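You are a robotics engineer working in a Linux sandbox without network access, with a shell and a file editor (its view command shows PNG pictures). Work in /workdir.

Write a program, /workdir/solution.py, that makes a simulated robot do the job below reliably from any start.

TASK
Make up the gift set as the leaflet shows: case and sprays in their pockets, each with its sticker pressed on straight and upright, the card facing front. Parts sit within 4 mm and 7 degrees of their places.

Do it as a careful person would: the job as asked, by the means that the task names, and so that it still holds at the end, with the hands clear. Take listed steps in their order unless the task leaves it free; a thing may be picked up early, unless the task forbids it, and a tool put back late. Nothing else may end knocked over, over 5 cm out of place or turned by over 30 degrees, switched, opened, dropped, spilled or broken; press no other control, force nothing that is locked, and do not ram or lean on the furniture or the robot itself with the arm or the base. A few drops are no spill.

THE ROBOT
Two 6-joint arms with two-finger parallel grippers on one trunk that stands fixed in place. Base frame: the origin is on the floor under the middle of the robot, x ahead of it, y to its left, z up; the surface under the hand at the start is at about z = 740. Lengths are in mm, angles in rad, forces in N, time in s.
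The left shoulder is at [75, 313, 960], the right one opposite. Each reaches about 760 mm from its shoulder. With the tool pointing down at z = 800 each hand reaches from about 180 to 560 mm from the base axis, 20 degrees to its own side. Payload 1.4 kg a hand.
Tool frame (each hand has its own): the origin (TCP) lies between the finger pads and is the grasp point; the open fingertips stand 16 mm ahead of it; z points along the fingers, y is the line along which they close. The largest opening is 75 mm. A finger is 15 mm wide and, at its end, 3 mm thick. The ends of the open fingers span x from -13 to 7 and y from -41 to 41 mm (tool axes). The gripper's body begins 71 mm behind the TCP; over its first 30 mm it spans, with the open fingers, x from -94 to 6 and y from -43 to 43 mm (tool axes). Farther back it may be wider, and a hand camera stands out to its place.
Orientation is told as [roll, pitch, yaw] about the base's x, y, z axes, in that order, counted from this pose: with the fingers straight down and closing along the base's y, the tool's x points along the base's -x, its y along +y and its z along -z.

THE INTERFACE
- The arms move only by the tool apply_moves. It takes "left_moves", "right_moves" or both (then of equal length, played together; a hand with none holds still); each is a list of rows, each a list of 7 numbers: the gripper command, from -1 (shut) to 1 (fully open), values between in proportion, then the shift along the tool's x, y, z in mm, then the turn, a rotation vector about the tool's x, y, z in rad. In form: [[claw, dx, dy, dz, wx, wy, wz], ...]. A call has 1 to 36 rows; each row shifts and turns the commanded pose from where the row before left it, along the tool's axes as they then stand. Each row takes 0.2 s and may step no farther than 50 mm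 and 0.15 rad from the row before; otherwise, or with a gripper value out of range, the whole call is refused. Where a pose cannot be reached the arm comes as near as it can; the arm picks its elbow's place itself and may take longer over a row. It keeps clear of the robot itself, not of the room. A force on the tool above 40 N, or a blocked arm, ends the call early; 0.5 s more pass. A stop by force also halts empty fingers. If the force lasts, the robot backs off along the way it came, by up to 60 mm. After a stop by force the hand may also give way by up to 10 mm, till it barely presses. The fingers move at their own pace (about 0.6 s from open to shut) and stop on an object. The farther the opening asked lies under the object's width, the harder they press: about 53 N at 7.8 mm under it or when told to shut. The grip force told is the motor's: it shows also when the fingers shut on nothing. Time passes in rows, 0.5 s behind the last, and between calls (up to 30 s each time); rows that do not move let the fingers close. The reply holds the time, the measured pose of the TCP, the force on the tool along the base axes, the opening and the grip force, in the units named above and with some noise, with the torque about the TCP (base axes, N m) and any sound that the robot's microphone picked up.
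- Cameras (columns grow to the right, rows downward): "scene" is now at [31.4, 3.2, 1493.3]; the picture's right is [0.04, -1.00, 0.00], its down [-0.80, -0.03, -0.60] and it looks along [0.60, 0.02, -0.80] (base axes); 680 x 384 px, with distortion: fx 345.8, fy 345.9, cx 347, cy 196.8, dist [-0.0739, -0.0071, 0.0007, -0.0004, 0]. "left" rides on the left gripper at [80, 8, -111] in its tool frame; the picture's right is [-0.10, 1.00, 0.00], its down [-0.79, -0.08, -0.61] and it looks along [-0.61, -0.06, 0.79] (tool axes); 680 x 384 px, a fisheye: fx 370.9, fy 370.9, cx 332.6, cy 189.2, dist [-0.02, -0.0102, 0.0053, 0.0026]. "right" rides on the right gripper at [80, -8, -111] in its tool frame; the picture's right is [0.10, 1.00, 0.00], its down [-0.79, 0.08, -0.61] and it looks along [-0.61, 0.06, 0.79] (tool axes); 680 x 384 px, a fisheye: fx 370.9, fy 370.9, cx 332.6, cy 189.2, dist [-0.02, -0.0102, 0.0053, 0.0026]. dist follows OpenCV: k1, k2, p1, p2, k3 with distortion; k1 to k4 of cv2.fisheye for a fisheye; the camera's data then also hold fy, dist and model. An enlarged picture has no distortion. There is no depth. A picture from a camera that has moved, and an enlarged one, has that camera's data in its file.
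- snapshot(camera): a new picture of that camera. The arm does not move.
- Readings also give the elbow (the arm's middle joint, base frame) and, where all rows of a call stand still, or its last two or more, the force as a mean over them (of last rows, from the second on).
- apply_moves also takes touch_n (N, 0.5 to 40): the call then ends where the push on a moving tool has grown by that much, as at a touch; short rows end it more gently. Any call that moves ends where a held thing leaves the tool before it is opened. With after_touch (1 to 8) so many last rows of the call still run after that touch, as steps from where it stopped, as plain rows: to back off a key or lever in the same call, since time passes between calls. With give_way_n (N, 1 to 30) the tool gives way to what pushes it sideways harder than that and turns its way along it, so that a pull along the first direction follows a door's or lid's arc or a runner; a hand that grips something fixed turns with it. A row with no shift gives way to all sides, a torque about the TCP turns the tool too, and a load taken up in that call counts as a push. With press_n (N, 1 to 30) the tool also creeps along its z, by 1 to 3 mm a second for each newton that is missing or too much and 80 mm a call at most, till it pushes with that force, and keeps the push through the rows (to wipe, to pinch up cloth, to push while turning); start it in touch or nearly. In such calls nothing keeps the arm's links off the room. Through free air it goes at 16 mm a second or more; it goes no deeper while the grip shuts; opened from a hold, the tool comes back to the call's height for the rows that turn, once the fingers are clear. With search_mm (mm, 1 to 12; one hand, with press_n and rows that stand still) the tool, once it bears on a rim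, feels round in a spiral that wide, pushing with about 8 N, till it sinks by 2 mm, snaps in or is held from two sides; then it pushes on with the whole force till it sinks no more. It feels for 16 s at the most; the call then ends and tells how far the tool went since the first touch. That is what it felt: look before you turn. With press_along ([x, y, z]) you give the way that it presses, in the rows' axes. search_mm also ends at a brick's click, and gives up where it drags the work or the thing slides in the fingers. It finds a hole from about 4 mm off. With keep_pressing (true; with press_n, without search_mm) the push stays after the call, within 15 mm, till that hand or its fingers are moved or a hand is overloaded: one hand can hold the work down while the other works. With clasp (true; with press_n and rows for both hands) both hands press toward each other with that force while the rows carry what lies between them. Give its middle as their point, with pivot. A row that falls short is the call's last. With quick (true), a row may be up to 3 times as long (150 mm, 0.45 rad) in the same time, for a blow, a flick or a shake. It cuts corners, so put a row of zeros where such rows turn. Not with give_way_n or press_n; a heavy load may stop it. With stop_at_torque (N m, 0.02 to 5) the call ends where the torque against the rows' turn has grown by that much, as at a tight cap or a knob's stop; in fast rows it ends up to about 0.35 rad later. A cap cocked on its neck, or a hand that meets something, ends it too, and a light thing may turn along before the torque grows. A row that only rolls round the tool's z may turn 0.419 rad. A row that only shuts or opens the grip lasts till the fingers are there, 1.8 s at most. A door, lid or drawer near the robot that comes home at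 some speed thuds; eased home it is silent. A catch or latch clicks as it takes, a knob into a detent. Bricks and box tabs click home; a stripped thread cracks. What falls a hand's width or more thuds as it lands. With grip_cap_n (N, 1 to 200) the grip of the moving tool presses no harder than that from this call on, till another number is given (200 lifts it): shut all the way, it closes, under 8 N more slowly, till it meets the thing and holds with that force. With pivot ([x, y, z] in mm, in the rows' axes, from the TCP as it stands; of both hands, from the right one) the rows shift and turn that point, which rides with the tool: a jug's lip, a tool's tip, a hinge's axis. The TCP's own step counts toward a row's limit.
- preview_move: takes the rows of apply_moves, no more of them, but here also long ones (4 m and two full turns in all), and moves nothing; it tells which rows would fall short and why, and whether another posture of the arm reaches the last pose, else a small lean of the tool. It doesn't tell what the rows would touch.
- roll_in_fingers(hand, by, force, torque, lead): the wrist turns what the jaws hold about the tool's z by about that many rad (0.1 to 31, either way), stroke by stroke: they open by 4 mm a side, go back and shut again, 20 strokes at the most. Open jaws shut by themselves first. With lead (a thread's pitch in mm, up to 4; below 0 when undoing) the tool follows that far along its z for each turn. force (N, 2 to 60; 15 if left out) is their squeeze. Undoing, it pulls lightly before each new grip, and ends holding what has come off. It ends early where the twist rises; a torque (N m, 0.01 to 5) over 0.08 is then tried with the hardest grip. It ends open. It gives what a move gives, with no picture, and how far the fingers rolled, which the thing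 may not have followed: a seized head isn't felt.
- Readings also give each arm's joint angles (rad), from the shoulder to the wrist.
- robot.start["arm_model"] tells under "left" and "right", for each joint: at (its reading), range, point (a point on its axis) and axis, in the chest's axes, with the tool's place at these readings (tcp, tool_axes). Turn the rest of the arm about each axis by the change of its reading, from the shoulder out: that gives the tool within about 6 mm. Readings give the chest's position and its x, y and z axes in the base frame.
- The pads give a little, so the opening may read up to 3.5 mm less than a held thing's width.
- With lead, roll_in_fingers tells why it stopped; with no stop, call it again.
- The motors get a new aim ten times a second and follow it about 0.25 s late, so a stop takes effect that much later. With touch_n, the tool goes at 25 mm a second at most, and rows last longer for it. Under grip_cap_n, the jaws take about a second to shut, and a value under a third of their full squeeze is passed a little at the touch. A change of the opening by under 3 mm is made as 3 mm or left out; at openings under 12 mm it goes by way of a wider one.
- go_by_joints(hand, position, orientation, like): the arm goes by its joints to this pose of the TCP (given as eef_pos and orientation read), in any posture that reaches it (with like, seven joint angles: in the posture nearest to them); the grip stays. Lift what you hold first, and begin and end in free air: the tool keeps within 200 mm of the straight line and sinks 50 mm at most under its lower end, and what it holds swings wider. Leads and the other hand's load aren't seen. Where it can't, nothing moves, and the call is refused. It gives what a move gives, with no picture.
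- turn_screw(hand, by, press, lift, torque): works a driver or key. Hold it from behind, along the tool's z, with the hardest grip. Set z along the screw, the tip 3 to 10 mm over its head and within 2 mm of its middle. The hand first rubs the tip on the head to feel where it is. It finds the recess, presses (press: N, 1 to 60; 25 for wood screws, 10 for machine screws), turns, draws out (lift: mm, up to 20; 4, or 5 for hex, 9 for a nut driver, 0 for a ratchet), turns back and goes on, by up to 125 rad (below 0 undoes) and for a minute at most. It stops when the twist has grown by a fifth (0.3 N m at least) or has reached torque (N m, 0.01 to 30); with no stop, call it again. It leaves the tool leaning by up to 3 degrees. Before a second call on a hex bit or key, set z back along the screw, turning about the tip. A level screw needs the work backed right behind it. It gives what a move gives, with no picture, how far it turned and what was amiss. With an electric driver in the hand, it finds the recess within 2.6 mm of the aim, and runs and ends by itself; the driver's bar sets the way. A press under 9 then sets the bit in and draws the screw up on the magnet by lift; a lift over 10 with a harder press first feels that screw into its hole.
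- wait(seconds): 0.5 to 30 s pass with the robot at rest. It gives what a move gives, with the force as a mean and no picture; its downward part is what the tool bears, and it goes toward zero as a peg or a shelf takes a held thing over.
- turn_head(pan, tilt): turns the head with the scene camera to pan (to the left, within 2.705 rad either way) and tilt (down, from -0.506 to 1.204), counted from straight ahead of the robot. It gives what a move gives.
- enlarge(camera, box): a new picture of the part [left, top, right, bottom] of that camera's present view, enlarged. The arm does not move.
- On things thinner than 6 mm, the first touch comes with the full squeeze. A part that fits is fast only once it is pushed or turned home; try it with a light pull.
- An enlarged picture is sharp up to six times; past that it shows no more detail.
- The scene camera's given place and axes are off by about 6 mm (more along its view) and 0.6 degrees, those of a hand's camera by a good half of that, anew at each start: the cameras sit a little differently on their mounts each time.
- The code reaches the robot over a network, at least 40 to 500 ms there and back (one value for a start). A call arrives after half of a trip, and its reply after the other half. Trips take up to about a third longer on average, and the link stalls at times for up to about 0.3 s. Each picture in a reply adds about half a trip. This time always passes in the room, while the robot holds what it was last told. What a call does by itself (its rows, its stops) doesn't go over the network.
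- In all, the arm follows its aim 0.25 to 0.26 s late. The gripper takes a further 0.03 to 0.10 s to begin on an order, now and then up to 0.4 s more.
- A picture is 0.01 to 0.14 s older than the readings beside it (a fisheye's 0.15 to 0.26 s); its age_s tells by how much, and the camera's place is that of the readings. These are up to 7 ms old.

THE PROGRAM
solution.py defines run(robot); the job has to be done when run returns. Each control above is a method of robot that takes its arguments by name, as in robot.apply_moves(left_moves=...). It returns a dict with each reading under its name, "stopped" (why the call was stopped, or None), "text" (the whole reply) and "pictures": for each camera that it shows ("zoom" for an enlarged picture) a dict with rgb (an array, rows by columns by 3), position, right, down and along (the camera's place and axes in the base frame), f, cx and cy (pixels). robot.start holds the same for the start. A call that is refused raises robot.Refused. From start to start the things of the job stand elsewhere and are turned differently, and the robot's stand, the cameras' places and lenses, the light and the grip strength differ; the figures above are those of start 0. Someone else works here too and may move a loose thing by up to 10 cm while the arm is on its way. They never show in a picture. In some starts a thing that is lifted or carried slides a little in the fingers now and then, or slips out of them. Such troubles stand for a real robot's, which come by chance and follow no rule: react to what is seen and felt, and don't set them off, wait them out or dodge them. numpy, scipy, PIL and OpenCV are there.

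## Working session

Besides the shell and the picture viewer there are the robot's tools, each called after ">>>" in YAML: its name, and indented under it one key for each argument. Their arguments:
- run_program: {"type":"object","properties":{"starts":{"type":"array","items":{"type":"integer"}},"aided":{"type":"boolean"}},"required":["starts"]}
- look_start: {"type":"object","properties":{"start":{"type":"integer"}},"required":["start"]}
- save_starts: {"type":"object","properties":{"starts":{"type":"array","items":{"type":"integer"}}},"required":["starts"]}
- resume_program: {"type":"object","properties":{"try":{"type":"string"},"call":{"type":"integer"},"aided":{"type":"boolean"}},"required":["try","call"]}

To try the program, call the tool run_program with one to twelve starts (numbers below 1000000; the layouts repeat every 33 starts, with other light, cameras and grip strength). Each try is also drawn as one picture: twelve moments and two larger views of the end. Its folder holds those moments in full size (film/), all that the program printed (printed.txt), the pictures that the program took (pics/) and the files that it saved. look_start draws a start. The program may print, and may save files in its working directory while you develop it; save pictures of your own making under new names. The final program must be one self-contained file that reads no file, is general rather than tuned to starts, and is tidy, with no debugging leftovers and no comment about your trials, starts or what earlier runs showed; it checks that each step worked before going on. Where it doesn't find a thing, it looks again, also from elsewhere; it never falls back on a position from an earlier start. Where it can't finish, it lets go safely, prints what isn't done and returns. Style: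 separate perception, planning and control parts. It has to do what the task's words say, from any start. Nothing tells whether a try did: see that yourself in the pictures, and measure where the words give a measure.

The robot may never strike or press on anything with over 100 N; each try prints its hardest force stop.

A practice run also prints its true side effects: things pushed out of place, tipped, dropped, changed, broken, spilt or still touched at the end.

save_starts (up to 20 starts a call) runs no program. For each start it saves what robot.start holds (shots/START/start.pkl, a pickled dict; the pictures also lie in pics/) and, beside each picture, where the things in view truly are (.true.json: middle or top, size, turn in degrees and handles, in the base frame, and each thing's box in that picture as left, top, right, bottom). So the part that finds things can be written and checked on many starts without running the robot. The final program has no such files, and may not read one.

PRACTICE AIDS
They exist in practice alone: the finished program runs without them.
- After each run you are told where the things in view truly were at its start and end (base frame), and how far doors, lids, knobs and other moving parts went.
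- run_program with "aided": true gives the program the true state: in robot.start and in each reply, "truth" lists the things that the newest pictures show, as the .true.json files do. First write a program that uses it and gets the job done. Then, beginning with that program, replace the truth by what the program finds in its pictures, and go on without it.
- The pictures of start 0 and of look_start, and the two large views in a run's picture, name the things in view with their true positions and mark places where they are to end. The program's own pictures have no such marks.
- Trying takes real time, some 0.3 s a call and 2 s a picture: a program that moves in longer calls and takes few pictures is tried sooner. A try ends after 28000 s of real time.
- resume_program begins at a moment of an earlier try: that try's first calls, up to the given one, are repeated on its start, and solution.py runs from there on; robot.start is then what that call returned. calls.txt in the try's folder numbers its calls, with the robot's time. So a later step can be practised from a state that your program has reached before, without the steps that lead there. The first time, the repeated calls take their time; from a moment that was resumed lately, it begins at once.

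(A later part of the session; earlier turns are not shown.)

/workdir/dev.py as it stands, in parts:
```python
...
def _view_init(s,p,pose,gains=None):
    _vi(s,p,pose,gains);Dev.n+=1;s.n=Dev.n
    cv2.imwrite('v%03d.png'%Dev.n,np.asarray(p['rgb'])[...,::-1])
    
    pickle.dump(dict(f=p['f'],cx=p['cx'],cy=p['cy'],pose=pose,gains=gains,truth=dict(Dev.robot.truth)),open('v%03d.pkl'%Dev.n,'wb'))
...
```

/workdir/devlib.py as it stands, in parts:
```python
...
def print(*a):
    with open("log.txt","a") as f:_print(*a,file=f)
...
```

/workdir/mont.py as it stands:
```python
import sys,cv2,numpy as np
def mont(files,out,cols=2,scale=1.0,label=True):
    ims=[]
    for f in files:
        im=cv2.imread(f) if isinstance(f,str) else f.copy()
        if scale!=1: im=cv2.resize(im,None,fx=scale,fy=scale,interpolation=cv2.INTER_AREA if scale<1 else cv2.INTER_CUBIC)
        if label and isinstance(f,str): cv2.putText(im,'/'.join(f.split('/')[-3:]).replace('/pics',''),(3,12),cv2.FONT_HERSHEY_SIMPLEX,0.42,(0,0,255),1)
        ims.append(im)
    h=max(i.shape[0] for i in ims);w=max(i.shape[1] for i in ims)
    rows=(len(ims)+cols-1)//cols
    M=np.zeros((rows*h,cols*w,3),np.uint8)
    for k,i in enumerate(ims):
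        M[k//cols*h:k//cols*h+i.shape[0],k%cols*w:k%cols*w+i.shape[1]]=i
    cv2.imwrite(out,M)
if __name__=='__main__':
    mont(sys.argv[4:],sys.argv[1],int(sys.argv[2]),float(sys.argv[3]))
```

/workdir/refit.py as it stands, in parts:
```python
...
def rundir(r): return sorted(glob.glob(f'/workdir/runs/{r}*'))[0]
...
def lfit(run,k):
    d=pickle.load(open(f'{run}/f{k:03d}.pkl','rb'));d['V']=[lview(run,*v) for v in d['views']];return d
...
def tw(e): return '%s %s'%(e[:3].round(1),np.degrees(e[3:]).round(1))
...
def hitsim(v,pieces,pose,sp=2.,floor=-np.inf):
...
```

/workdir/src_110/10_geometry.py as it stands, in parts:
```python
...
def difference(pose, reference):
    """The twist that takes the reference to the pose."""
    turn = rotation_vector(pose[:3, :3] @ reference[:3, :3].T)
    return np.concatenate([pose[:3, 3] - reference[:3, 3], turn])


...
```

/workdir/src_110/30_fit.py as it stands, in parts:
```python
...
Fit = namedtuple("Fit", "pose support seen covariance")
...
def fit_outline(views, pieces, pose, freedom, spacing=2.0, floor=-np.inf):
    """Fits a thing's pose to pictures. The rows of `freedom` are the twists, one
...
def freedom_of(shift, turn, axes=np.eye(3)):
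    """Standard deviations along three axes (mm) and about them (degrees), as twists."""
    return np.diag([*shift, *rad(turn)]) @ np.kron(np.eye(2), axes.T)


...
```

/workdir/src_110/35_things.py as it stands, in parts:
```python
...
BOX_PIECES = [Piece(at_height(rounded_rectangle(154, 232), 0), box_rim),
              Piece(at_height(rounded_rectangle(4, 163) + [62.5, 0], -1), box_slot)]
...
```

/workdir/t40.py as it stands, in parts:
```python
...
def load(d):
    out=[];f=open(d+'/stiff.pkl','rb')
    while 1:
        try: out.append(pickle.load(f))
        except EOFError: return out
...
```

>>> run_program:
  starts: [21155,21159,21162,21165,21167,21170,21173,21174,21175,21179,21183,21185]
  aided: true

```text
start 21155: the program ran to its end; ended at 808 s after 454 calls; force stops 0; side effects: none; picture: runs/112_start21155/film.png
truly, at the start (base frame, mm): yellow mask case middle [490.0, 242.0, 759.0], turned -88.0 degrees; pink pocket spray middle [517.0, 426.0, 765.0], turned -17.0 degrees; blue pocket spray middle [496.0, 319.0, 765.0], turned -86.0 degrees; navy sticker middle [556.0, -210.0, 814.0], turned -90.0 degrees; green sticker middle [543.0, -270.0, 814.0], turned -90.0 degrees; orange sticker middle [543.0, -150.0, 814.0], turned -90.0 degrees; yellow greeting card middle [627.0, 340.0, 811.0], turned -90.0 degrees; pen pot middle [-15.0, 680.0, 799.0], turned 180.0 degrees; sticker peel block middle [572.0, -210.0, 781.0], turned -90.0 degrees
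truly, at the end (base frame, mm): yellow mask case middle [490.0, 54.0, 774.0], turned -90.0 degrees; pink pocket spray middle [488.0, 130.0, 777.0], turned -90.0 degrees; blue pocket spray middle [488.0, -35.0, 777.0], turned -90.0 degrees; navy sticker middle [489.0, 54.0, 785.0], turned -90.0 degrees; green sticker middle [468.0, 138.0, 794.0], turned -90.0 degrees; orange sticker middle [467.0, -28.0, 794.0], turned -90.0 degrees; yellow greeting card middle [564.0, 54.0, 814.0], turned -90.0 degrees; pen pot middle [-15.0, 680.0, 799.0], turned 180.0 degrees; sticker peel block middle [571.0, -210.0, 781.0], turned -90.0 degrees
The gift set is made up.

start 21159: the program ran to its end; ended at 989 s after 484 calls; force stops 0; side effects: none; picture: runs/112_start21159/film.png
truly, at the start (base frame, mm): yellow mask case middle [490.0, 142.0, 759.0], turned -88.0 degrees; pink pocket spray middle [499.0, 297.0, 765.0], turned -95.0 degrees; blue pocket spray middle [496.0, 219.0, 765.0], turned -86.0 degrees; navy sticker middle [556.0, -310.0, 814.0], turned -90.0 degrees; green sticker middle [543.0, -370.0, 814.0], turned -90.0 degrees; orange sticker middle [543.0, -250.0, 814.0], turned -90.0 degrees; yellow greeting card middle [628.0, 240.0, 811.0], turned -90.0 degrees; pen pot middle [-15.0, 580.0, 799.0], turned 180.0 degrees; sticker peel block middle [572.0, -310.0, 781.0], turned -90.0 degrees; marker pen middle [-70.0, 710.0, 759.0], turned -172.0 degrees
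truly, at the end (base frame, mm): yellow mask case middle [488.0, -47.0, 774.0], turned -90.0 degrees; pink pocket spray middle [489.0, 29.0, 777.0], turned -90.0 degrees; blue pocket spray middle [490.0, -136.0, 777.0], turned -90.0 degrees; navy sticker middle [487.0, -47.0, 785.0], turned -90.0 degrees; green sticker middle [468.0, 36.0, 794.0], turned -90.0 degrees; orange sticker middle [468.0, -129.0, 794.0], turned -90.0 degrees; yellow greeting card middle [565.0, -46.0, 814.0], turned -90.0 degrees; pen pot middle [-15.0, 580.0, 799.0], turned 180.0 degrees; sticker peel block middle [571.0, -310.0, 781.0], turned -90.0 degrees
The gift set is made up.

start 21162: the program ran to its end; ended at 704 s after 443 calls; force stops 0; side effects: none; picture: runs/112_start21162/film.png
truly, at the start (base frame, mm): yellow mask case middle [490.0, 192.0, 759.0], turned -88.0 degrees; pink pocket spray middle [499.0, 347.0, 765.0], turned -95.0 degrees; blue pocket spray middle [496.0, 269.0, 765.0], turned -86.0 degrees; navy sticker middle [556.0, -260.0, 814.0], turned -90.0 degrees; green sticker middle [543.0, -320.0, 814.0], turned -90.0 degrees; orange sticker middle [543.0, -200.0, 814.0], turned -90.0 degrees; yellow greeting card middle [627.0, 290.0, 811.0], turned -90.0 degrees; sticker peel block middle [572.0, -260.0, 781.0], turned -90.0 degrees; gift box middle [500.0, 5.0, 760.0], turned -90.0 degrees; gift set board middle [545.0, 5.0, 753.0], turned -90.0 degrees
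truly, at the end (base frame, mm): yellow mask case middle [490.0, 4.0, 774.0], turned -90.0 degrees; pink pocket spray middle [490.0, 80.0, 777.0], turned -90.0 degrees; blue pocket spray middle [489.0, -84.0, 777.0], turned -90.0 degrees; navy sticker middle [488.0, 4.0, 785.0], turned -90.0 degrees; green sticker middle [468.0, 86.0, 794.0], turned -89.0 degrees; orange sticker middle [467.0, -77.0, 794.0], turned -90.0 degrees; yellow greeting card middle [562.0, 5.0, 814.0], turned -90.0 degrees; sticker peel block middle [571.0, -260.0, 781.0], turned -90.0 degrees
The gift set is made up.

start 21165: the program ran to its end; ended at 798 s after 462 calls; force stops 0; side effects: none; picture: runs/112_start21165/film.png
truly, at the start (base frame, mm): yellow mask case middle [490.0, 192.0, 759.0], turned -88.0 degrees; pink pocket spray middle [499.0, 347.0, 765.0], turned -95.0 degrees; blue pocket spray middle [496.0, 269.0, 765.0], turned -86.0 degrees; navy sticker middle [556.0, -260.0, 814.0], turned -90.0 degrees; green sticker middle [543.0, -320.0, 814.0], turned -90.0 degrees; orange sticker middle [543.0, -200.0, 814.0], turned -90.0 degrees; yellow greeting card middle [628.0, 290.0, 811.0], turned -90.0 degrees; gift box middle [500.0, 5.0, 760.0], turned -90.0 degrees; gift set board middle [545.0, 5.0, 753.0], turned -90.0 degrees; sticker peel block middle [572.0, -260.0, 781.0], turned -90.0 degrees
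truly, at the end (base frame, mm): yellow mask case middle [488.0, 4.0, 774.0], turned -90.0 degrees; pink pocket spray middle [488.0, 80.0, 777.0], turned -90.0 degrees; blue pocket spray middle [490.0, -86.0, 777.0], turned -90.0 degrees; navy sticker middle [487.0, 6.0, 785.0], turned -90.0 degrees; green sticker middle [468.0, 87.0, 794.0], turned -90.0 degrees; orange sticker middle [469.0, -78.0, 794.0], turned -90.0 degrees; yellow greeting card middle [565.0, 5.0, 814.0], turned -90.0 degrees; sticker peel block middle [571.0, -260.0, 781.0], turned -90.0 degrees
The gift set is made up.

start 21167: the program ran to its end; ended at 2158 s after 1301 calls; force stops 0; side effects: none; picture: runs/112_start21167/film.png
truly, at the start (base frame, mm): yellow mask case middle [490.0, 242.0, 759.0], turned -88.0 degrees; pink pocket spray middle [514.0, 420.0, 765.0], turned 20.0 degrees; blue pocket spray middle [496.0, 319.0, 765.0], turned -86.0 degrees; navy sticker middle [556.0, -210.0, 814.0], turned -90.0 degrees; green sticker middle [543.0, -270.0, 814.0], turned -90.0 degrees; orange sticker middle [543.0, -150.0, 814.0], turned -90.0 degrees; yellow greeting card middle [628.0, 340.0, 811.0], turned -90.0 degrees; gift box middle [500.0, 55.0, 760.0], turned -90.0 degrees; sticker peel block middle [572.0, -210.0, 781.0], turned -90.0 degrees; gift set board middle [545.0, 55.0, 753.0], turned -90.0 degrees
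truly, at the end (base frame, mm): yellow mask case middle [487.0, 260.0, 759.0], turned -85.0 degrees; pink pocket spray middle [503.0, 416.0, 765.0], turned 65.0 degrees; blue pocket spray middle [487.0, -34.0, 777.0], turned -90.0 degrees; navy sticker middle [556.0, -210.0, 814.0], turned -90.0 degrees; green sticker middle [543.0, -270.0, 814.0], turned -90.0 degrees; orange sticker middle [543.0, -150.0, 814.0], turned -90.0 degrees; yellow greeting card middle [559.0, 54.0, 814.0], turned -90.0 degrees; pen pot middle [-15.0, 680.0, 799.0], turned 180.0 degrees; sticker peel block middle [572.0, -210.0, 781.0], turned -90.0 degrees
Gave up on 'the yellow case in its pocket': the yellow case is not seen in the fingers.
Gave up on 'the blue spray in its pocket': the blue spray is not seen in the fingers.
Gave up on 'the pink spray in its pocket': the pink spray is not seen in the fingers.
Gave up on 'the green sticker on the pink spray': the pink spray is not in its pocket.
Gave up on 'the navy sticker on the yellow case': the yellow case is not in its pocket.
Gave up on 'the orange sticker on the blue spray': the orange sticker is no longer where it was.
Gave up on 'the card in its slot': the card is not seen in its slot.
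Not done: the yellow case in its pocket.
Not done: the blue spray in its pocket.
Not done: the pink spray in its pocket.
Not done: the green sticker on the pink spray.
Not done: the navy sticker on the yellow case.
Not done: the orange sticker on the blue spray.
Not done: the card in its slot.

start 21170: the program ran to its end; ended at 784 s after 451 calls; force stops 0; side effects: none; picture: runs/112_start21170/film.png
truly, at the start (base frame, mm): yellow mask case middle [490.0, 192.0, 759.0], turned -88.0 degrees; pink pocket spray middle [499.0, 347.0, 765.0], turned -95.0 degrees; blue pocket spray middle [496.0, 269.0, 765.0], turned -86.0 degrees; navy sticker middle [556.0, -260.0, 814.0], turned -90.0 degrees; green sticker middle [543.0, -320.0, 814.0], turned -90.0 degrees; orange sticker middle [543.0, -200.0, 814.0], turned -90.0 degrees; yellow greeting card middle [627.0, 290.0, 811.0], turned -90.0 degrees; pen pot middle [-15.0, 630.0, 799.0], turned 180.0 degrees; sticker peel block middle [572.0, -260.0, 781.0], turned -90.0 degrees
truly, at the end (base frame, mm): yellow mask case middle [490.0, 5.0, 774.0], turned -90.0 degrees; pink pocket spray middle [489.0, 80.0, 777.0], turned -90.0 degrees; blue pocket spray middle [489.0, -85.0, 777.0], turned -90.0 degrees; navy sticker middle [489.0, 6.0, 785.0], turned -90.0 degrees; green sticker middle [468.0, 88.0, 794.0], turned -91.0 degrees; orange sticker middle [468.0, -79.0, 794.0], turned -90.0 degrees; yellow greeting card middle [567.0, 5.0, 814.0], turned -90.0 degrees; pen pot middle [-15.0, 630.0, 799.0], turned 180.0 degrees; sticker peel block middle [571.0, -260.0, 781.0], turned -90.0 degrees
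The gift set is made up.

start 21173: the program ran to its end; ended at 813 s after 471 calls; force stops 0; side effects: none; picture: runs/112_start21173/film.png
truly, at the start (base frame, mm): yellow mask case middle [490.0, 192.0, 759.0], turned -88.0 degrees; pink pocket spray middle [499.0, 347.0, 765.0], turned -95.0 degrees; blue pocket spray middle [496.0, 269.0, 765.0], turned -86.0 degrees; navy sticker middle [556.0, -260.0, 814.0], turned -90.0 degrees; green sticker middle [543.0, -320.0, 814.0], turned -90.0 degrees; orange sticker middle [543.0, -200.0, 814.0], turned -90.0 degrees; yellow greeting card middle [628.0, 290.0, 811.0], turned -90.0 degrees; pen pot middle [-15.0, 630.0, 799.0], turned 180.0 degrees; sticker peel block middle [572.0, -260.0, 781.0], turned -90.0 degrees
truly, at the end (base frame, mm): yellow mask case middle [490.0, 5.0, 774.0], turned -90.0 degrees; pink pocket spray middle [490.0, 79.0, 777.0], turned -90.0 degrees; blue pocket spray middle [489.0, -86.0, 777.0], turned -90.0 degrees; navy sticker middle [490.0, 6.0, 785.0], turned -90.0 degrees; green sticker middle [469.0, 86.0, 794.0], turned -90.0 degrees; orange sticker middle [468.0, -78.0, 794.0], turned -90.0 degrees; yellow greeting card middle [565.0, 4.0, 814.0], turned -90.0 degrees; pen pot middle [-15.0, 630.0, 799.0], turned 180.0 degrees; sticker peel block middle [570.0, -260.0, 781.0], turned -90.0 degrees
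The gift set is made up.

start 21174: the program ran to its end; ended at 814 s after 450 calls; force stops 0; side effects: none; picture: runs/112_start21174/film.png
truly, at the start (base frame, mm): yellow mask case middle [490.0, 242.0, 759.0], turned -88.0 degrees; pink pocket spray middle [500.0, 397.0, 765.0], turned -95.0 degrees; blue pocket spray middle [496.0, 319.0, 765.0], turned -86.0 degrees; navy sticker middle [556.0, -210.0, 814.0], turned -90.0 degrees; green sticker middle [543.0, -270.0, 814.0], turned -90.0 degrees; orange sticker middle [543.0, -150.0, 814.0], turned -90.0 degrees; yellow greeting card middle [628.0, 340.0, 811.0], turned -90.0 degrees; pen pot middle [-15.0, 680.0, 799.0], turned 180.0 degrees; sticker peel block middle [572.0, -210.0, 781.0], turned -90.0 degrees
truly, at the end (base frame, mm): yellow mask case middle [490.0, 54.0, 774.0], turned -90.0 degrees; pink pocket spray middle [490.0, 129.0, 777.0], turned -90.0 degrees; blue pocket spray middle [489.0, -36.0, 777.0], turned -90.0 degrees; navy sticker middle [491.0, 54.0, 785.0], turned -90.0 degrees; green sticker middle [469.0, 136.0, 794.0], turned -89.0 degrees; orange sticker middle [468.0, -29.0, 794.0], turned -90.0 degrees; yellow greeting card middle [562.0, 54.0, 814.0], turned -90.0 degrees; pen pot middle [-15.0, 680.0, 799.0], turned 180.0 degrees; sticker peel block middle [571.0, -210.0, 781.0], turned -90.0 degrees
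The gift set is made up.

start 21175: the program ran to its end; ended at 768 s after 444 calls; force stops 0; side effects: none; picture: runs/112_start21175/film.png
truly, at the start (base frame, mm): yellow mask case middle [490.0, 242.0, 759.0], turned -88.0 degrees; pink pocket spray middle [500.0, 397.0, 765.0], turned -95.0 degrees; blue pocket spray middle [496.0, 319.0, 765.0], turned -86.0 degrees; navy sticker middle [556.0, -210.0, 814.0], turned -90.0 degrees; green sticker middle [543.0, -270.0, 814.0], turned -90.0 degrees; orange sticker middle [543.0, -150.0, 814.0], turned -90.0 degrees; yellow greeting card middle [628.0, 340.0, 811.0], turned -90.0 degrees; pen pot middle [-15.0, 680.0, 799.0], turned 180.0 degrees; sticker peel block middle [572.0, -210.0, 781.0], turned -90.0 degrees
truly, at the end (base frame, mm): yellow mask case middle [490.0, 56.0, 774.0], turned -90.0 degrees; pink pocket spray middle [489.0, 130.0, 777.0], turned -90.0 degrees; blue pocket spray middle [488.0, -35.0, 777.0], turned -90.0 degrees; navy sticker middle [490.0, 56.0, 785.0], turned -90.0 degrees; green sticker middle [467.0, 137.0, 794.0], turned -90.0 degrees; orange sticker middle [466.0, -27.0, 794.0], turned -90.0 degrees; yellow greeting card middle [563.0, 55.0, 814.0], turned -90.0 degrees; pen pot middle [-15.0, 680.0, 799.0], turned 180.0 degrees; sticker peel block middle [570.0, -209.0, 781.0], turned -90.0 degrees
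The gift set is made up.

start 21179: the program ran to its end; ended at 756 s after 460 calls; force stops 0; side effects: none; picture: runs/112_start21179/film.png
truly, at the start (base frame, mm): yellow mask case middle [490.0, 142.0, 759.0], turned -88.0 degrees; pink pocket spray middle [499.0, 297.0, 765.0], turned -95.0 degrees; blue pocket spray middle [496.0, 219.0, 765.0], turned -86.0 degrees; navy sticker middle [556.0, -310.0, 814.0], turned -90.0 degrees; green sticker middle [543.0, -370.0, 814.0], turned -90.0 degrees; orange sticker middle [543.0, -250.0, 814.0], turned -90.0 degrees; yellow greeting card middle [628.0, 240.0, 811.0], turned -90.0 degrees; pen pot middle [-15.0, 580.0, 799.0], turned 180.0 degrees; sticker peel block middle [572.0, -310.0, 781.0], turned -90.0 degrees
truly, at the end (base frame, mm): yellow mask case middle [487.0, -47.0, 774.0], turned -90.0 degrees; pink pocket spray middle [488.0, 29.0, 777.0], turned -90.0 degrees; blue pocket spray middle [488.0, -136.0, 777.0], turned -90.0 degrees; navy sticker middle [487.0, -47.0, 785.0], turned -90.0 degrees; green sticker middle [466.0, 37.0, 794.0], turned -90.0 degrees; orange sticker middle [467.0, -129.0, 794.0], turned -89.0 degrees; yellow greeting card middle [563.0, -46.0, 814.0], turned -90.0 degrees; pen pot middle [-15.0, 580.0, 799.0], turned 180.0 degrees; sticker peel block middle [571.0, -310.0, 781.0], turned -90.0 degrees
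The gift set is made up.

start 21183: the program ran to its end; ended at 805 s after 483 calls; force stops 0; side effects: none; picture: runs/112_start21183/film.png
truly, at the start (base frame, mm): yellow mask case middle [490.0, 192.0, 759.0], turned -88.0 degrees; pink pocket spray middle [499.0, 347.0, 765.0], turned -95.0 degrees; blue pocket spray middle [496.0, 269.0, 765.0], turned -86.0 degrees; navy sticker middle [556.0, -260.0, 814.0], turned -90.0 degrees; green sticker middle [543.0, -320.0, 814.0], turned -90.0 degrees; orange sticker middle [543.0, -200.0, 814.0], turned -90.0 degrees; yellow greeting card middle [627.0, 290.0, 811.0], turned -90.0 degrees; gift box middle [500.0, 5.0, 760.0], turned -90.0 degrees; gift set board middle [545.0, 5.0, 753.0], turned -90.0 degrees; sticker peel block middle [572.0, -260.0, 781.0], turned -90.0 degrees
truly, at the end (base frame, mm): yellow mask case middle [490.0, 4.0, 774.0], turned -90.0 degrees; pink pocket spray middle [489.0, 79.0, 777.0], turned -90.0 degrees; blue pocket spray middle [489.0, -86.0, 777.0], turned -90.0 degrees; navy sticker middle [488.0, 5.0, 785.0], turned -90.0 degrees; green sticker middle [469.0, 87.0, 794.0], turned -89.0 degrees; orange sticker middle [469.0, -78.0, 794.0], turned -90.0 degrees; yellow greeting card middle [565.0, 4.0, 814.0], turned -90.0 degrees; sticker peel block middle [571.0, -260.0, 781.0], turned -90.0 degrees
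The gift set is made up.

start 21185: the program ran to its end; ended at 731 s after 458 calls; force stops 0; side effects: none; picture: runs/112_start21185/film.png
truly, at the start (base frame, mm): yellow mask case middle [490.0, 192.0, 759.0], turned -88.0 degrees; pink pocket spray middle [499.0, 347.0, 765.0], turned -95.0 degrees; blue pocket spray middle [496.0, 269.0, 765.0], turned -86.0 degrees; navy sticker middle [556.0, -260.0, 814.0], turned -90.0 degrees; green sticker middle [543.0, -320.0, 814.0], turned -90.0 degrees; orange sticker middle [543.0, -200.0, 814.0], turned -90.0 degrees; yellow greeting card middle [628.0, 290.0, 811.0], turned -90.0 degrees; sticker peel block middle [572.0, -260.0, 781.0], turned -90.0 degrees; gift box middle [500.0, 5.0, 760.0], turned -90.0 degrees; gift set board middle [545.0, 5.0, 753.0], turned -90.0 degrees
truly, at the end (base frame, mm): yellow mask case middle [490.0, 4.0, 774.0], turned -90.0 degrees; pink pocket spray middle [489.0, 80.0, 777.0], turned -90.0 degrees; blue pocket spray middle [489.0, -85.0, 777.0], turned -90.0 degrees; navy sticker middle [490.0, 4.0, 785.0], turned -90.0 degrees; green sticker middle [467.0, 87.0, 794.0], turned -90.0 degrees; orange sticker middle [469.0, -78.0, 794.0], turned -90.0 degrees; yellow greeting card middle [561.0, 5.0, 814.0], turned -90.0 degrees; sticker peel block middle [571.0, -260.0, 781.0], turned -90.0 degrees
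The gift set is made up.
```

```bash
cd /workdir && sed -n 1,48p runs/112_start21167/log.txt | sed 's/  */ /g; s/\[ /[/g' | cut -c1-190; python3 t53.py 112 | head -22 | grep -v corr
```

```text
[3 3s] fit 1 find_mount v [1] sup 0.98 seen 0.31 d [-2.2 -0.2 2.1] [0.1 0. 0.1]deg -> [-2.2 -0.2 2.1] rpy[0.1 0. 0.1]
[6 6s] fit 2 find_mount v [2] sup 0.99 seen 0.30 d [3.4 -0.3 -4.7] [-0.1 -0.1 -0.2]deg -> [3.4 -0.3 -4.7] rpy[-0.1 -0.1 -0.2]
[11 9s] fit 3 find_box v [4] sup 1.00 seen 1.00 d [-13.9 -11.6 3.2] [-0.7 0.1 -0.3]deg -> [504.1 40.4 775.2] rpy[-0.7 0.1 -0.3]
[13 9s] fit 4 fit_part v [6] sup 0.99 seen 1.00 d [-0. -0. 0.] [-0.1 -0.2 0. ]deg -> [494.9 227.4 759. ] rpy[-0.1 -0.2 1.7]
[15 9s] fit 5 fit_part v [8] sup 0.95 seen 1.00 d [-0.3 -0.2 0.4] [0.4 0.1 0. ]deg -> [500.2 312.4 765.4] rpy[0.4 0.1 4. ]
[17 9s] fit 6 fit_part v [10] sup 0.91 seen 1.00 d [-0.1 -0.1 1.5] [-0.5 0.8 -0. ]deg -> [512.2 402.3 766.5] rpy[0.9 0.2 109.3]
[19 9s] fit 7 search_sticker v [12] sup 1.00 seen 1.00 d [-0.8 -1.2 0.2] [-0.2 -0.4 -0.3]deg -> [545.2 -285.2 814.5] rpy[-0.2 -0.4 -0.3]
[21 9s] fit 8 search_sticker v [14] sup 1.00 seen 1.00 d [0.6 -1.1 0.3] [-0.2 -0.5 -0.3]deg -> [558.6 -225.1 814.6] rpy[-0.2 -0.5 -0.3]
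[23 9s] fit 9 search_sticker v [16] sup 1.00 seen 1.00 d [-0.1 -1. 0.2] [-0.1 -0.3 14.7]deg -> [545.9 -165. 814.5] rpy[-0.1 -0.3 -0.3]
[25 9s] fit 10 fit_standing_card v [18] sup 0.94 seen 0.60 d [5.7 2. -0.2] [-0.3 -2.1 -0.7]deg -> [633.7 324. 749.8] rpy[-0.3 -2.1 -0.7]
[27 24s] fit 11 fit_landmark v [19] sup 0.99 seen 0.84 d [1.1 4.8 4.1] [-1.6 -1.5 0.6]deg -> [505.2 45.2 776.1] rpy[-1.6 -1.5 0.3]
[29 26s] fit 12 fit_landmark v [20] sup 0.87 seen 0.95 d [0.4 0.6 1.5] [-0.1 -0. 0.4]deg -> [504.5 41. 773.5] rpy[-0.1 -0. 0.1]
[31 29s] fit 13 fit_landmark v [21] sup 0.99 seen 0.95 d [0.1 -1.1 -0. ] [-0.2 0.1 -0. ]deg -> [504.2 39.3 772. ] rpy[-0.2 0.1 -0.3]
[35 41s] fit 14 fit_landmark v [22] sup 0.73 seen 0.84 d [-3. -7.2 -2.3] [0.8 -0.2 2.4]deg -> [501.2 33.2 769.7] rpy[0.7 -0.3 2.1]
[37 44s] fit 15 fit_landmark v [23] sup 0.57 seen 0.94 d [-0. -2.5 1.3] [-0. 0.3 -0.1]deg -> [504.1 37.9 773.3] rpy[-0. 0.3 -0.4]
[39 46s] fit 16 fit_landmark v [24] sup 0.70 seen 0.94 d [-0.9 2.7 -0.8] [0. 0.2 0.1]deg -> [503.2 43.1 771.2] rpy[-0. 0.2 -0.2]
[41 50s] fit 17 fit_landmark v [25] sup 0.67 seen 1.00 d [-0.3 -5. 1.1] [-0.1 -0.1 -0.2]deg -> [503.8 35.4 773.1] rpy[-0.1 -0.1 -0.5]
[43 57s] CHECKPOINT yellow call 43
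[43 57s] > PartStep approach
[46 66s] fit 18 fit_landmark v [26] sup 0.64 seen 0.91 d [1.3 -2. 1.1] [0.2 0.7 0.2]deg -> [505.4 38.4 773.1] rpy[0.2 0.7 -0.1]
[47 66s] fit 19 fit_landmark v [27] sup 0.63 seen 0.91 d [0. -0.2 0. ] [0. 0.1 0.1]deg -> [504.2 40.2 772. ] rpy[0. 0.1 -0.2]
[49 72s] > PartStep refit
[50 72s] fit 20 fit_part v [28] sup 0.97 seen 1.00 d [1. 3.1 -1.2] [0.7 0.2 0.1]deg -> [495.9 230.5 757.8] rpy[0.6 -0. 1.8]
[50 72s] refit TRUE [-10. 187. -13.] yaw 2 tilt 0 | believed [-9.3 190.1 -14.2] rpy[0.6 -0. 2.1]
[51 74s] > PartStep refit
[52 74s] fit 21 fit_part v [29] sup 0.97 seen 1.00 d [-0.2 -1. -0.5] [0.2 0. 0. ]deg -> [495.7 229.5 757.4] rpy[0.8 -0. 1.8]
[52 74s] refit TRUE [-10. 187. -13.] yaw 2 tilt 0 | believed [-9.5 189. -14.6] rpy[0.8 -0. 2.1]
[53 77s] approach [-1.7 0. 18.1] rpy[180. 10. 180.] goal [492.1 40.5 774. ] rpy[0. 0. -0.3]
[55 81s] > PartStep look_at_load
[56 81s] fit 22 look_at_load v [30] sup 1.00 seen 0.83 d [-0.5 -0.1 -0.2] [-0.1 0.1 0.3]deg -> [494.8 230.4 794.6] rpy[0.9 0.5 2.3]
[56 81s] look_at_load TRUE [-11. 189. 24.] yaw 2 tilt 0 | believed [-10.4 190. 22.6] rpy[0.9 0.5 2.6] held [1.9 -0.1 17.7] rpy[180. -10.1 179.7]
[56 81s] > PartStep put
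[57 84s] > PartStep look_at_load
[58 84s] fit 23 fit_landmark v [31] sup 0.98 seen 0.47 d [-0.8 -0.2 -0.9] [0.1 0. 0.1]deg -> [503.3 40.2 771.1] rpy[0.1 0. -0.3]
[59 84s] fit 24 look_at_load v [31, 32] sup 0.47 seen 0.86 d [0.4 -0.1 -0.7] [-0. -0.4 0.4]deg -> [491.3 40.3 810.5] rpy[0.5 -0.2 -0.3]
[59 84s] fit 25 look_at_load v [31, 32] sup 0.47 seen 0.86 d [0.4 -0.1 -0.7] [-0. -0.4 0.4]deg -> [491.3 40.3 810.5] rpy[0.5 -0.2 -0.3]
[59 84s] TROUBLE the yellow case is not seen in the fingers
[59 84s] > PartStep recover
[65 101s] > PartStep let_go
[70 109s] fit 26 align_head v [33] sup 1.00 seen 1.00 d [0. 0.1 -0.1] [-0. -0. -0.]deg -> [504.1 40.5 771.9] rpy[-0. -0. -0.3]
[72 109s] fit 27 fit_part v [35] sup 1.00 seen 1.00 d [-0. -0. 0.1] [-0. -0.2 0. ]deg -> [495.1 230.6 759.1] rpy[-0. -0.2 2.4]
[72 109s] > PartStep approach
[75 120s] fit 28 fit_landmark v [36] sup 0.64 seen 0.91 d [-0.3 -1.1 -0.8] [-0.1 0.3 -0.1]deg -> [503.8 39.3 771.2] rpy[-0.1 0.3 -0.4]
[76 120s] fit 29 fit_landmark v [37] sup 0.62 seen 0.91 d [0.2 -0.1 0.2] [0. 0. 0.]deg -> [504.4 40.3 772.2] rpy[0. 0. -0.3]
[78 126s] > PartStep refit
[79 126s] fit 30 fit_part v [38] sup 0.96 seen 1.00 d [1. 3. -0.8] [0.7 0.2 -0. ]deg -> [496.1 233.6 758.3] rpy[0.6 -0. 2.4]
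[79 126s] refit TRUE [-10. 190. -13.] yaw 3 tilt 0 | believed [-9.1 193.1 -13.7] rpy[0.6 -0. 2.7]
[80 128s] > PartStep refit
33
green_st 11 rounds [0 4 5 2] settles 4.0
   first off mean [-0.59 -0.81 -0.95] sd [0.57 0.81 0.8 ]
   err hover4 mean [ 0.4   0.32  0.06  0.21 -0.04 -0.02] sd [0.38 0.86 0.86 0.33 0.11 0.13]
   err down mean [ 0.01 -0.62 -0.65 -0.02  0.04 -0.01] sd [0.44 0.58 1.22 0.23 0.15 0.16]
   err settled mean [-0.15 -0.14 -0.1  -0.11  0.1  -0.04] sd [0.31 0.43 0.8  0.36 0.11 0.11]
navy_st 11 rounds [0 3 3 4 1] settles 4.0
   first off mean [ 0.55  0.44 -1.39] sd [0.95 0.91 0.91]
   err hover4 mean [-0.1   0.11 -0.58 -0.01 -0.05  0.07] sd [0.46 0.85 0.67 0.28 0.12 0.12]
   err down mean [-0.41  0.46 -0.1   0.01 -0.01  0.05] sd [0.71 1.02 1.31 0.33 0.12 0.12]
   err settled mean [-0.14  0.25  0.4  -0.04 -0.05  0.  ] sd [0.43 0.53 1.   0.2  0.19 0.2 ]
orange_st 11 rounds [ 0 10  1] settles 3.1818181818181817
   first off mean [ 0.04  0.06 -0.85] sd [0.42 0.63 0.96]
   err hover4 mean [ 0.05  0.06 -1.35 -0.08  0.12 -0.03] sd [0.34 0.82 0.88 0.18 0.17 0.13]
   err down mean [-0.46 -0.09 -0.91 -0.08  0.17  0.05] sd [0.75 0.82 1.22 0.18 0.19 0.18]
   err settled mean [-0.18  0.15 -0.35  0.01  0.05  0.04] sd [0.18 0.35 0.6  0.21 0.13 0.14]
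```

```bash
cd /workdir && python3 - <<'E'
import cv2
from mont import mont
P='runs/112_start21167/'
ims=[]
for n in (22,26,31,32):
    im=cv2.imread(P+'v%03d.png'%n);print(n,im.shape,(im.min(2)>=250).mean().round(2),im.reshape(-1,3).mean(0).round());k=400/max(im.shape[:2]);im=cv2.resize(im,None,fx=k,fy=k,interpolation=cv2.INTER_AREA);cv2.putText(im,str(n),(3,14),0,.5,(0,0,255),1);ims.append(im)
mont(ims,'m.png',4,1.0,False)
E
cat src/30_fit.py | sed -n 1,75p
```

```text
22 (680, 680, 3) 0.0 [ 78.  91. 100.]
26 (680, 680, 3) 0.0 [77. 88. 95.]
31 (680, 680, 3) 0.0 [ 70.  92. 106.]
32 (680, 680, 3) 0.0 [71. 87. 96.]
# ---------------------------------------------------------------------------
# Perception: pictures, and fitting a known outline to them
# ---------------------------------------------------------------------------

class View:
    """An enlarged (undistorted) picture with the pose of its camera."""

    def __init__(self, picture, pose, gains=None):
        self.rgb = cv2.GaussianBlur(np.asarray(picture["rgb"], np.float32), (0, 0), 0.7)
        if gains is not None:
            self.rgb *= np.float32(gains)
        self.f = float(picture["f"])
        self.centre = np.array([picture["cx"], picture["cy"]], float)
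        self.pose = pose
        self.hidden = []

    @property
    def eye(self):
        return self.pose[:3, 3]

    def project(self, points):
        local = (np.asarray(points, float) - self.eye) @ self.pose[:3, :3]
        return local[..., :2] / np.maximum(local[..., 2:], 1.0) * self.f + self.centre

    def grain(self, points):
        """The pixels that a step of the search for edges takes: one, or more where things are near."""
        return max(1.0, 0.28 * self.f / norm(points.mean(0) - self.eye))

    def colours(self, pixels):
        pixels = np.asarray(pixels, np.float32)
        grid = pixels if pixels.ndim == 3 else pixels[None]
        found = cv2.remap(self.rgb, grid, None, cv2.INTER_LINEAR, borderMode=cv2.BORDER_REPLICATE)
        return found.reshape(pixels.shape[:-1] + (3,))

    def shows(self, pixels, margin=2):
        """Which pixels lie in the picture and outside all that is known to be in the way."""
        size = np.array(self.rgb.shape[1::-1])
        seen = np.all((pixels >= margin) & (pixels < size - margin), -1)
        for outline in self.hidden:
            seen &= ~within(outline, pixels, 2.0)
        return seen

    def hide(self, points):
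        """Marks the convex body with these corners as being in the way."""
        pixels = self.project(points)
        self.hidden.append(pixels[hull_order(pixels)])


def hull_order(pixels):
    return cv2.convexHull(pixels.astype(np.float32), returnPoints=False).ravel()


def outward_normals(polygon):
    along = np.roll(polygon, -1, 0) - polygon
    return np.column_stack([along[:, 1], -along[:, 0]]) / (norm(along, axis=1)[:, None] + 1e-9)


def within(polygon, pixels, margin):
    """Which pixels lie in a convex polygon that is widened by a margin."""
    normals = outward_normals(polygon)
    return np.all(pixels @ normals.T - np.sum(polygon * normals, 1) < margin, -1)


Piece = namedtuple("Piece", "corners test solid", defaults=(False,))
Piece.__doc__ = """A convex part of a thing, with a test of the colours on both sides of its outline.
A solid piece hides the outlines of the other pieces."""

Stretch = namedtuple("Stretch", "view test pixels normals jacobian")
Stretch.__doc__ = """What a view shows of one piece's outline, with how it moves as the thing does."""

Fit = namedtuple("Fit", "pose support seen covariance")
Fit.__doc__ = """A fitted pose, the share of the seen outline that lies on edges, and the share seen."""


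def outline_samples(view, pieces, pose, spacing):
```

View /workdir/m.png

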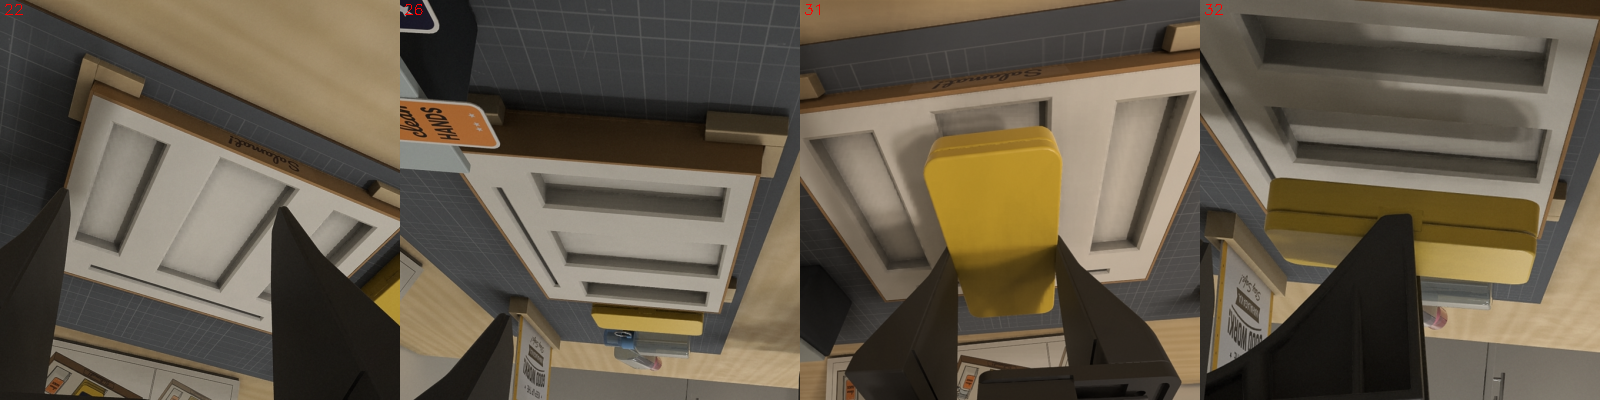

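```bash
cd /workdir && cat > t54.py <<'E'
from refit import *
run=rundir('112_start21167');ims=[]
for k in (14,15,17,18):
    d=lfit(run,k);F=Fit(*d['fit']);v=d['V'][0];im=hitsim(v,BOX_PIECES,F.pose);ims.append(cv2.resize(im,(480,480),interpolation=cv2.INTER_AREA))
    print(k,v.gains if hasattr(v,'gains') else pickle.load(open(f'{run}/v{v.n:03d}.pkl','rb'))['gains'])
    for s in (1,2.5,6):
        G=fit_outline([v],BOX_PIECES,d['pose'],freedom_of((4*s,4*s,4*s),(s,s,s)));print('   free',s,round(G.support,2),tw(difference(G.pose,d['pose'])))
mont(ims,'m.png',2,1.0,False)
E
python3 t54.py; sed -n 75,200p src/30_fit.py
```

```text
def outline_samples(view, pieces, pose, spacing):
    """Points on each piece's outline as seen from the view, with their normals in the picture."""
    shapes = []
    for piece in pieces:
        corners = transform(pose, piece.corners)
        pixels = view.project(corners)
        order = hull_order(pixels)
        shapes.append((corners[order], pixels[order]))
    samples = []
    for index, (corners, polygon) in enumerate(shapes):
        sides = np.roll(corners, -1, 0) - corners
        lengths = norm(sides, axis=1) + 1e-9
        ends = np.cumsum(lengths)
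        places = np.arange(spacing / 2, ends[-1], spacing)
        side = np.searchsorted(ends, places)
        points = corners[side] + sides[side] * (1 - (ends[side] - places) / lengths[side])[:, None]
        pixels = view.project(points)
        free = np.ones(len(points), bool)
        for other, piece in enumerate(pieces):
            if piece.solid and other != index:
                free &= ~within(shapes[other][1], pixels, 1.0)
        samples.append((points[free], outward_normals(polygon)[side][free]))
    return samples


def edge_candidates(stretch, reach, count):
    """For each pixel of a stretch the best edges along its normal: their offsets and strengths."""
    view, test, pixels, normals, _ = stretch
    steps = np.arange(-reach - 2, reach + 3, dtype=float)
    lines = pixels[:, None] + steps[None, :, None] * normals[:, None]
    colours = view.colours(lines)
    slope = norm(colours[:, 2:] - colours[:, :-2], axis=2)
    before, here, after = slope[:, :-2], slope[:, 1:-1], slope[:, 2:]
    contrast = here / (colours[:, 2:-2].sum(2) + 60.0)
    strength = contrast ** 2 / (contrast ** 2 + 0.02 ** 2) * test(colours[:, :-4], colours[:, 4:])
    strength *= (here >= before) & (here > after) & view.shows(lines[:, 2:-2])
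    offsets = steps[2:-2] + 0.5 * (before - after) / np.minimum(before - 2 * here + after, -1e-6)
    best = np.argsort(-strength, axis=1)[:, :count]
    return np.take_along_axis(offsets, best, 1).clip(-2 * reach, 2 * reach), np.take_along_axis(strength, best, 1)


def pixel_jacobian(view, points, normals, origin):
    """How far each point moves along its normal, in pixels, for a twist about the origin."""
    axes = view.pose[:3, :3]
    local = (points - view.eye) @ axes
    depth = np.maximum(local[:, 2:], 1.0)
    pull = np.column_stack([normals, -np.sum(normals * local[:, :2] / depth, 1)]) * view.f / depth @ axes.T
    return np.hstack([pull, np.cross(points - origin, pull)])


def match_edges(jacobian, offsets, strengths, state, starts, widths):
    """Slides an outline onto edge candidates from several starts, and keeps the best result.

    `state` is the present deviation from the expected pose in standard deviations;
    the starts and the result are steps from there."""
    steps = starts.copy()
    weight = min(1.0, 60.0 / len(offsets))
    for width in widths:
        misses = offsets[None] - (steps @ jacobian.T)[:, :, None]
        likeness = strengths[None] * np.exp(-0.5 * (misses / width) ** 2)
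        shares = likeness / (likeness.sum(2, keepdims=True) + 0.15)
        scale = weight / (0.6 * width) ** 2
        information = np.einsum("hn,ni,nj->hij", shares.sum(2) * scale, jacobian, jacobian, optimize=True)
        information += np.eye(len(state))
        pull = ((shares * offsets[None]).sum(2) * scale) @ jacobian - state
        steps = np.linalg.solve(information, pull[..., None])[..., 0]
    misses = offsets[None] - (steps @ jacobian.T)[:, :, None]
    hits = (strengths[None] * np.exp(-0.5 * (misses / widths[-1]) ** 2)).max(2)
    best = np.argmax(2.0 * weight * hits.sum(1) - 0.5 * ((steps + state) ** 2).sum(1))
    return steps[best], hits[best], information[best]


def seen_stretches(views, pieces, pose, spacing, floor):
    """The stretches of a thing's outline that the views show, and their share of the whole."""
    stretches, total = [], 0
    for view in views:
        for piece, (points, normals) in zip(pieces, outline_samples(view, pieces, pose, spacing)):
            seen = view.shows(view.project(points)) & (points[:, 2] > floor)
            total += len(points)
            if seen.any():
                points, normals = points[seen], normals[seen]
                grain = view.grain(points)
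                jacobian = pixel_jacobian(view, points, normals, pose[:3, 3]) / grain
                stretches.append(Stretch(view, piece.test, view.project(points), normals * grain, jacobian))
    return stretches, sum(len(stretch.pixels) for stretch in stretches) / max(total, 1)


def fit_outline(views, pieces, pose, freedom, spacing=2.0, floor=-np.inf):
    """Fits a thing's pose to pictures. The rows of `freedom` are the twists, one
    standard deviation each, by which it may differ from the expected pose.
    What lies below the height `floor` is taken as hidden."""
    freedom = np.asarray(freedom, float)
    expected, state = pose, np.zeros(len(freedom))
    random = np.random.default_rng(0)
    for stage, (limit, tries) in enumerate([(150, 48), (14, 12), (5, 1), (4, 1)]):
        stretches, seen = seen_stretches(views, pieces, pose, spacing, floor)
        if sum(len(stretch.pixels) for stretch in stretches) < 12:
            return Fit(expected, 0.0, 0.0, freedom.T @ freedom)
        jacobian = np.vstack([stretch.jacobian for stretch in stretches]) @ freedom.T
        spread = np.percentile(norm(jacobian, axis=1), 80)
        reach = int(np.clip(3 * spread, 4, limit))
        candidates = [edge_candidates(stretch, reach, 6 if reach > 20 else 3) for stretch in stretches]
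        offsets, strengths = (np.vstack(part) for part in zip(*candidates))
        starts = random.normal(size=(tries, len(state))) * min(1.2, reach / (2.5 * spread))
        starts[0] = 0
        widths = np.geomspace(max(reach / 5, 1.2), 1.0 if stage else max(1.2, reach / 30), 8)
        step, hits, information = match_edges(jacobian, offsets, strengths, state, starts, widths)
        state = state + step
        pose = displaced(expected, state @ freedom)
    covariance = freedom.T @ np.linalg.solve(information, freedom)
    return Fit(pose, float(np.mean(hits > 0.25)), seen, covariance)


def freedom_of(shift, turn, axes=np.eye(3)):
    """Standard deviations along three axes (mm) and about them (degrees), as twists."""
    return np.diag([*shift, *rad(turn)]) @ np.kron(np.eye(2), axes.T)


def trusted(fit, least_support=0.55):
    return fit.support >= least_support and fit.seen >= 0.25Traceback (most recent call last):
  File "/workdir/t54.py", line 4, in <module>
    d=lfit(run,k);F=Fit(*d['fit']);v=d['V'][0];im=hitsim(v,BOX_PIECES,F.pose);ims.append(cv2.resize(im,(480,480),interpolation=cv2.INTER_AREA))
                                                  ~~~~~~^^^^^^^^^^^^^^^^^^^^^
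  File "/workdir/refit.py", line 25, in hitsim
    P,N=P[s],N[s];N=N*v.grain(P);U=v.project(P);o,st=edge_candidates(v,U,N,4,pc.test,3)
                                                     ~~~~~~~~~~~~~~~^^^^^^^^^^^^^^^^^^^
TypeError: edge_candidates() takes 3 positional arguments but 6 were given
```

View /workdir/m.png

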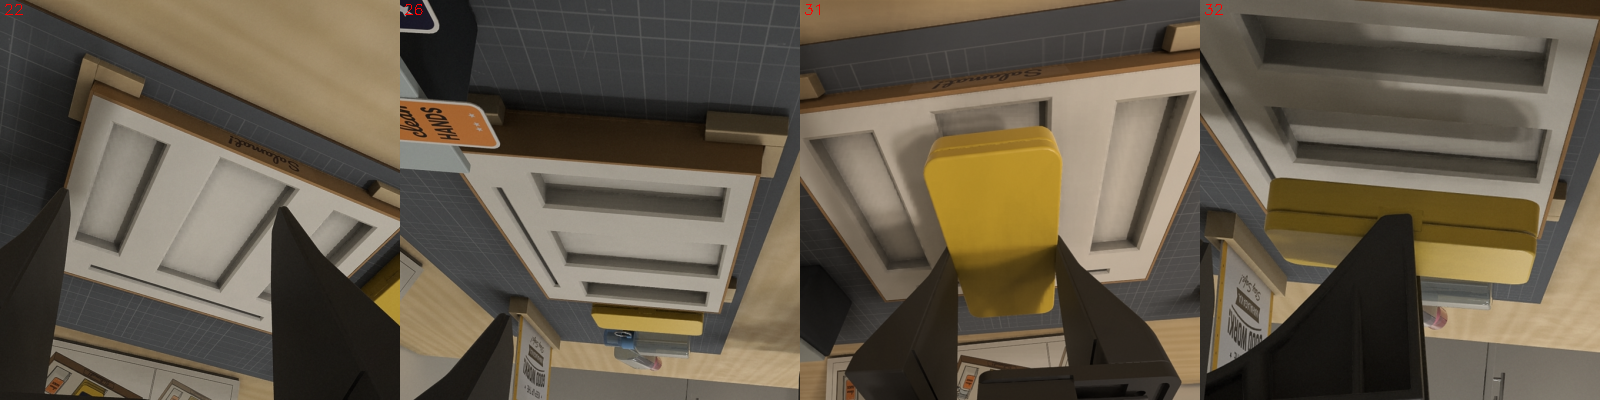

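```bash
cd /workdir && sed -i 's/edge_candidates(v,U,N,4,pc.test,3)/edge_candidates(Stretch(v,pc.test,U,N,None),4,3)/' refit.py && python3 t54.py
```

```text
14 None
   free 1 0.75 [-2.  -5.5 -3.8] [ 0.7 -0.8  2.4]
   free 2.5 1.0 [-5.1 21.1 -0.2] [0.8 0.3 2.4]
   free 6 0.73 [-3.5 -8.2 -1.5] [0.8 0.  2.4]
15 [0.9 1.  1.1]
   free 1 0.57 [-0.3 -3.   1.7] [ 0.1  0.4 -0. ]
   free 2.5 0.58 [ -6.4 -10.8   8.4] [0.2 2.6 0.1]
   free 6 0.76 [ 16.6  21.5 -17.4] [ 0.3 -6.3  0.2]
17 [0.9 1.  1.1]
   free 1 0.67 [-0.5 -6.2  1.5] [ 0.2  0.1 -0.1]
   free 2.5 0.67 [-0.8 -7.3  2.2] [ 0.2  0.3 -0. ]
   free 6 0.67 [-0.9 -7.6  2.4] [ 0.3  0.4 -0. ]
18 [0.9 1.  1.1]
   free 1 0.64 [ 1.3 -2.2  1.2] [0.2 0.8 0.2]
   free 2.5 0.93 [ 1.4 31.3  1.3] [0.1 0.9 0.2]
   free 6 0.94 [ 1.4 31.3  1.3] [0.2 0.9 0.2]
```

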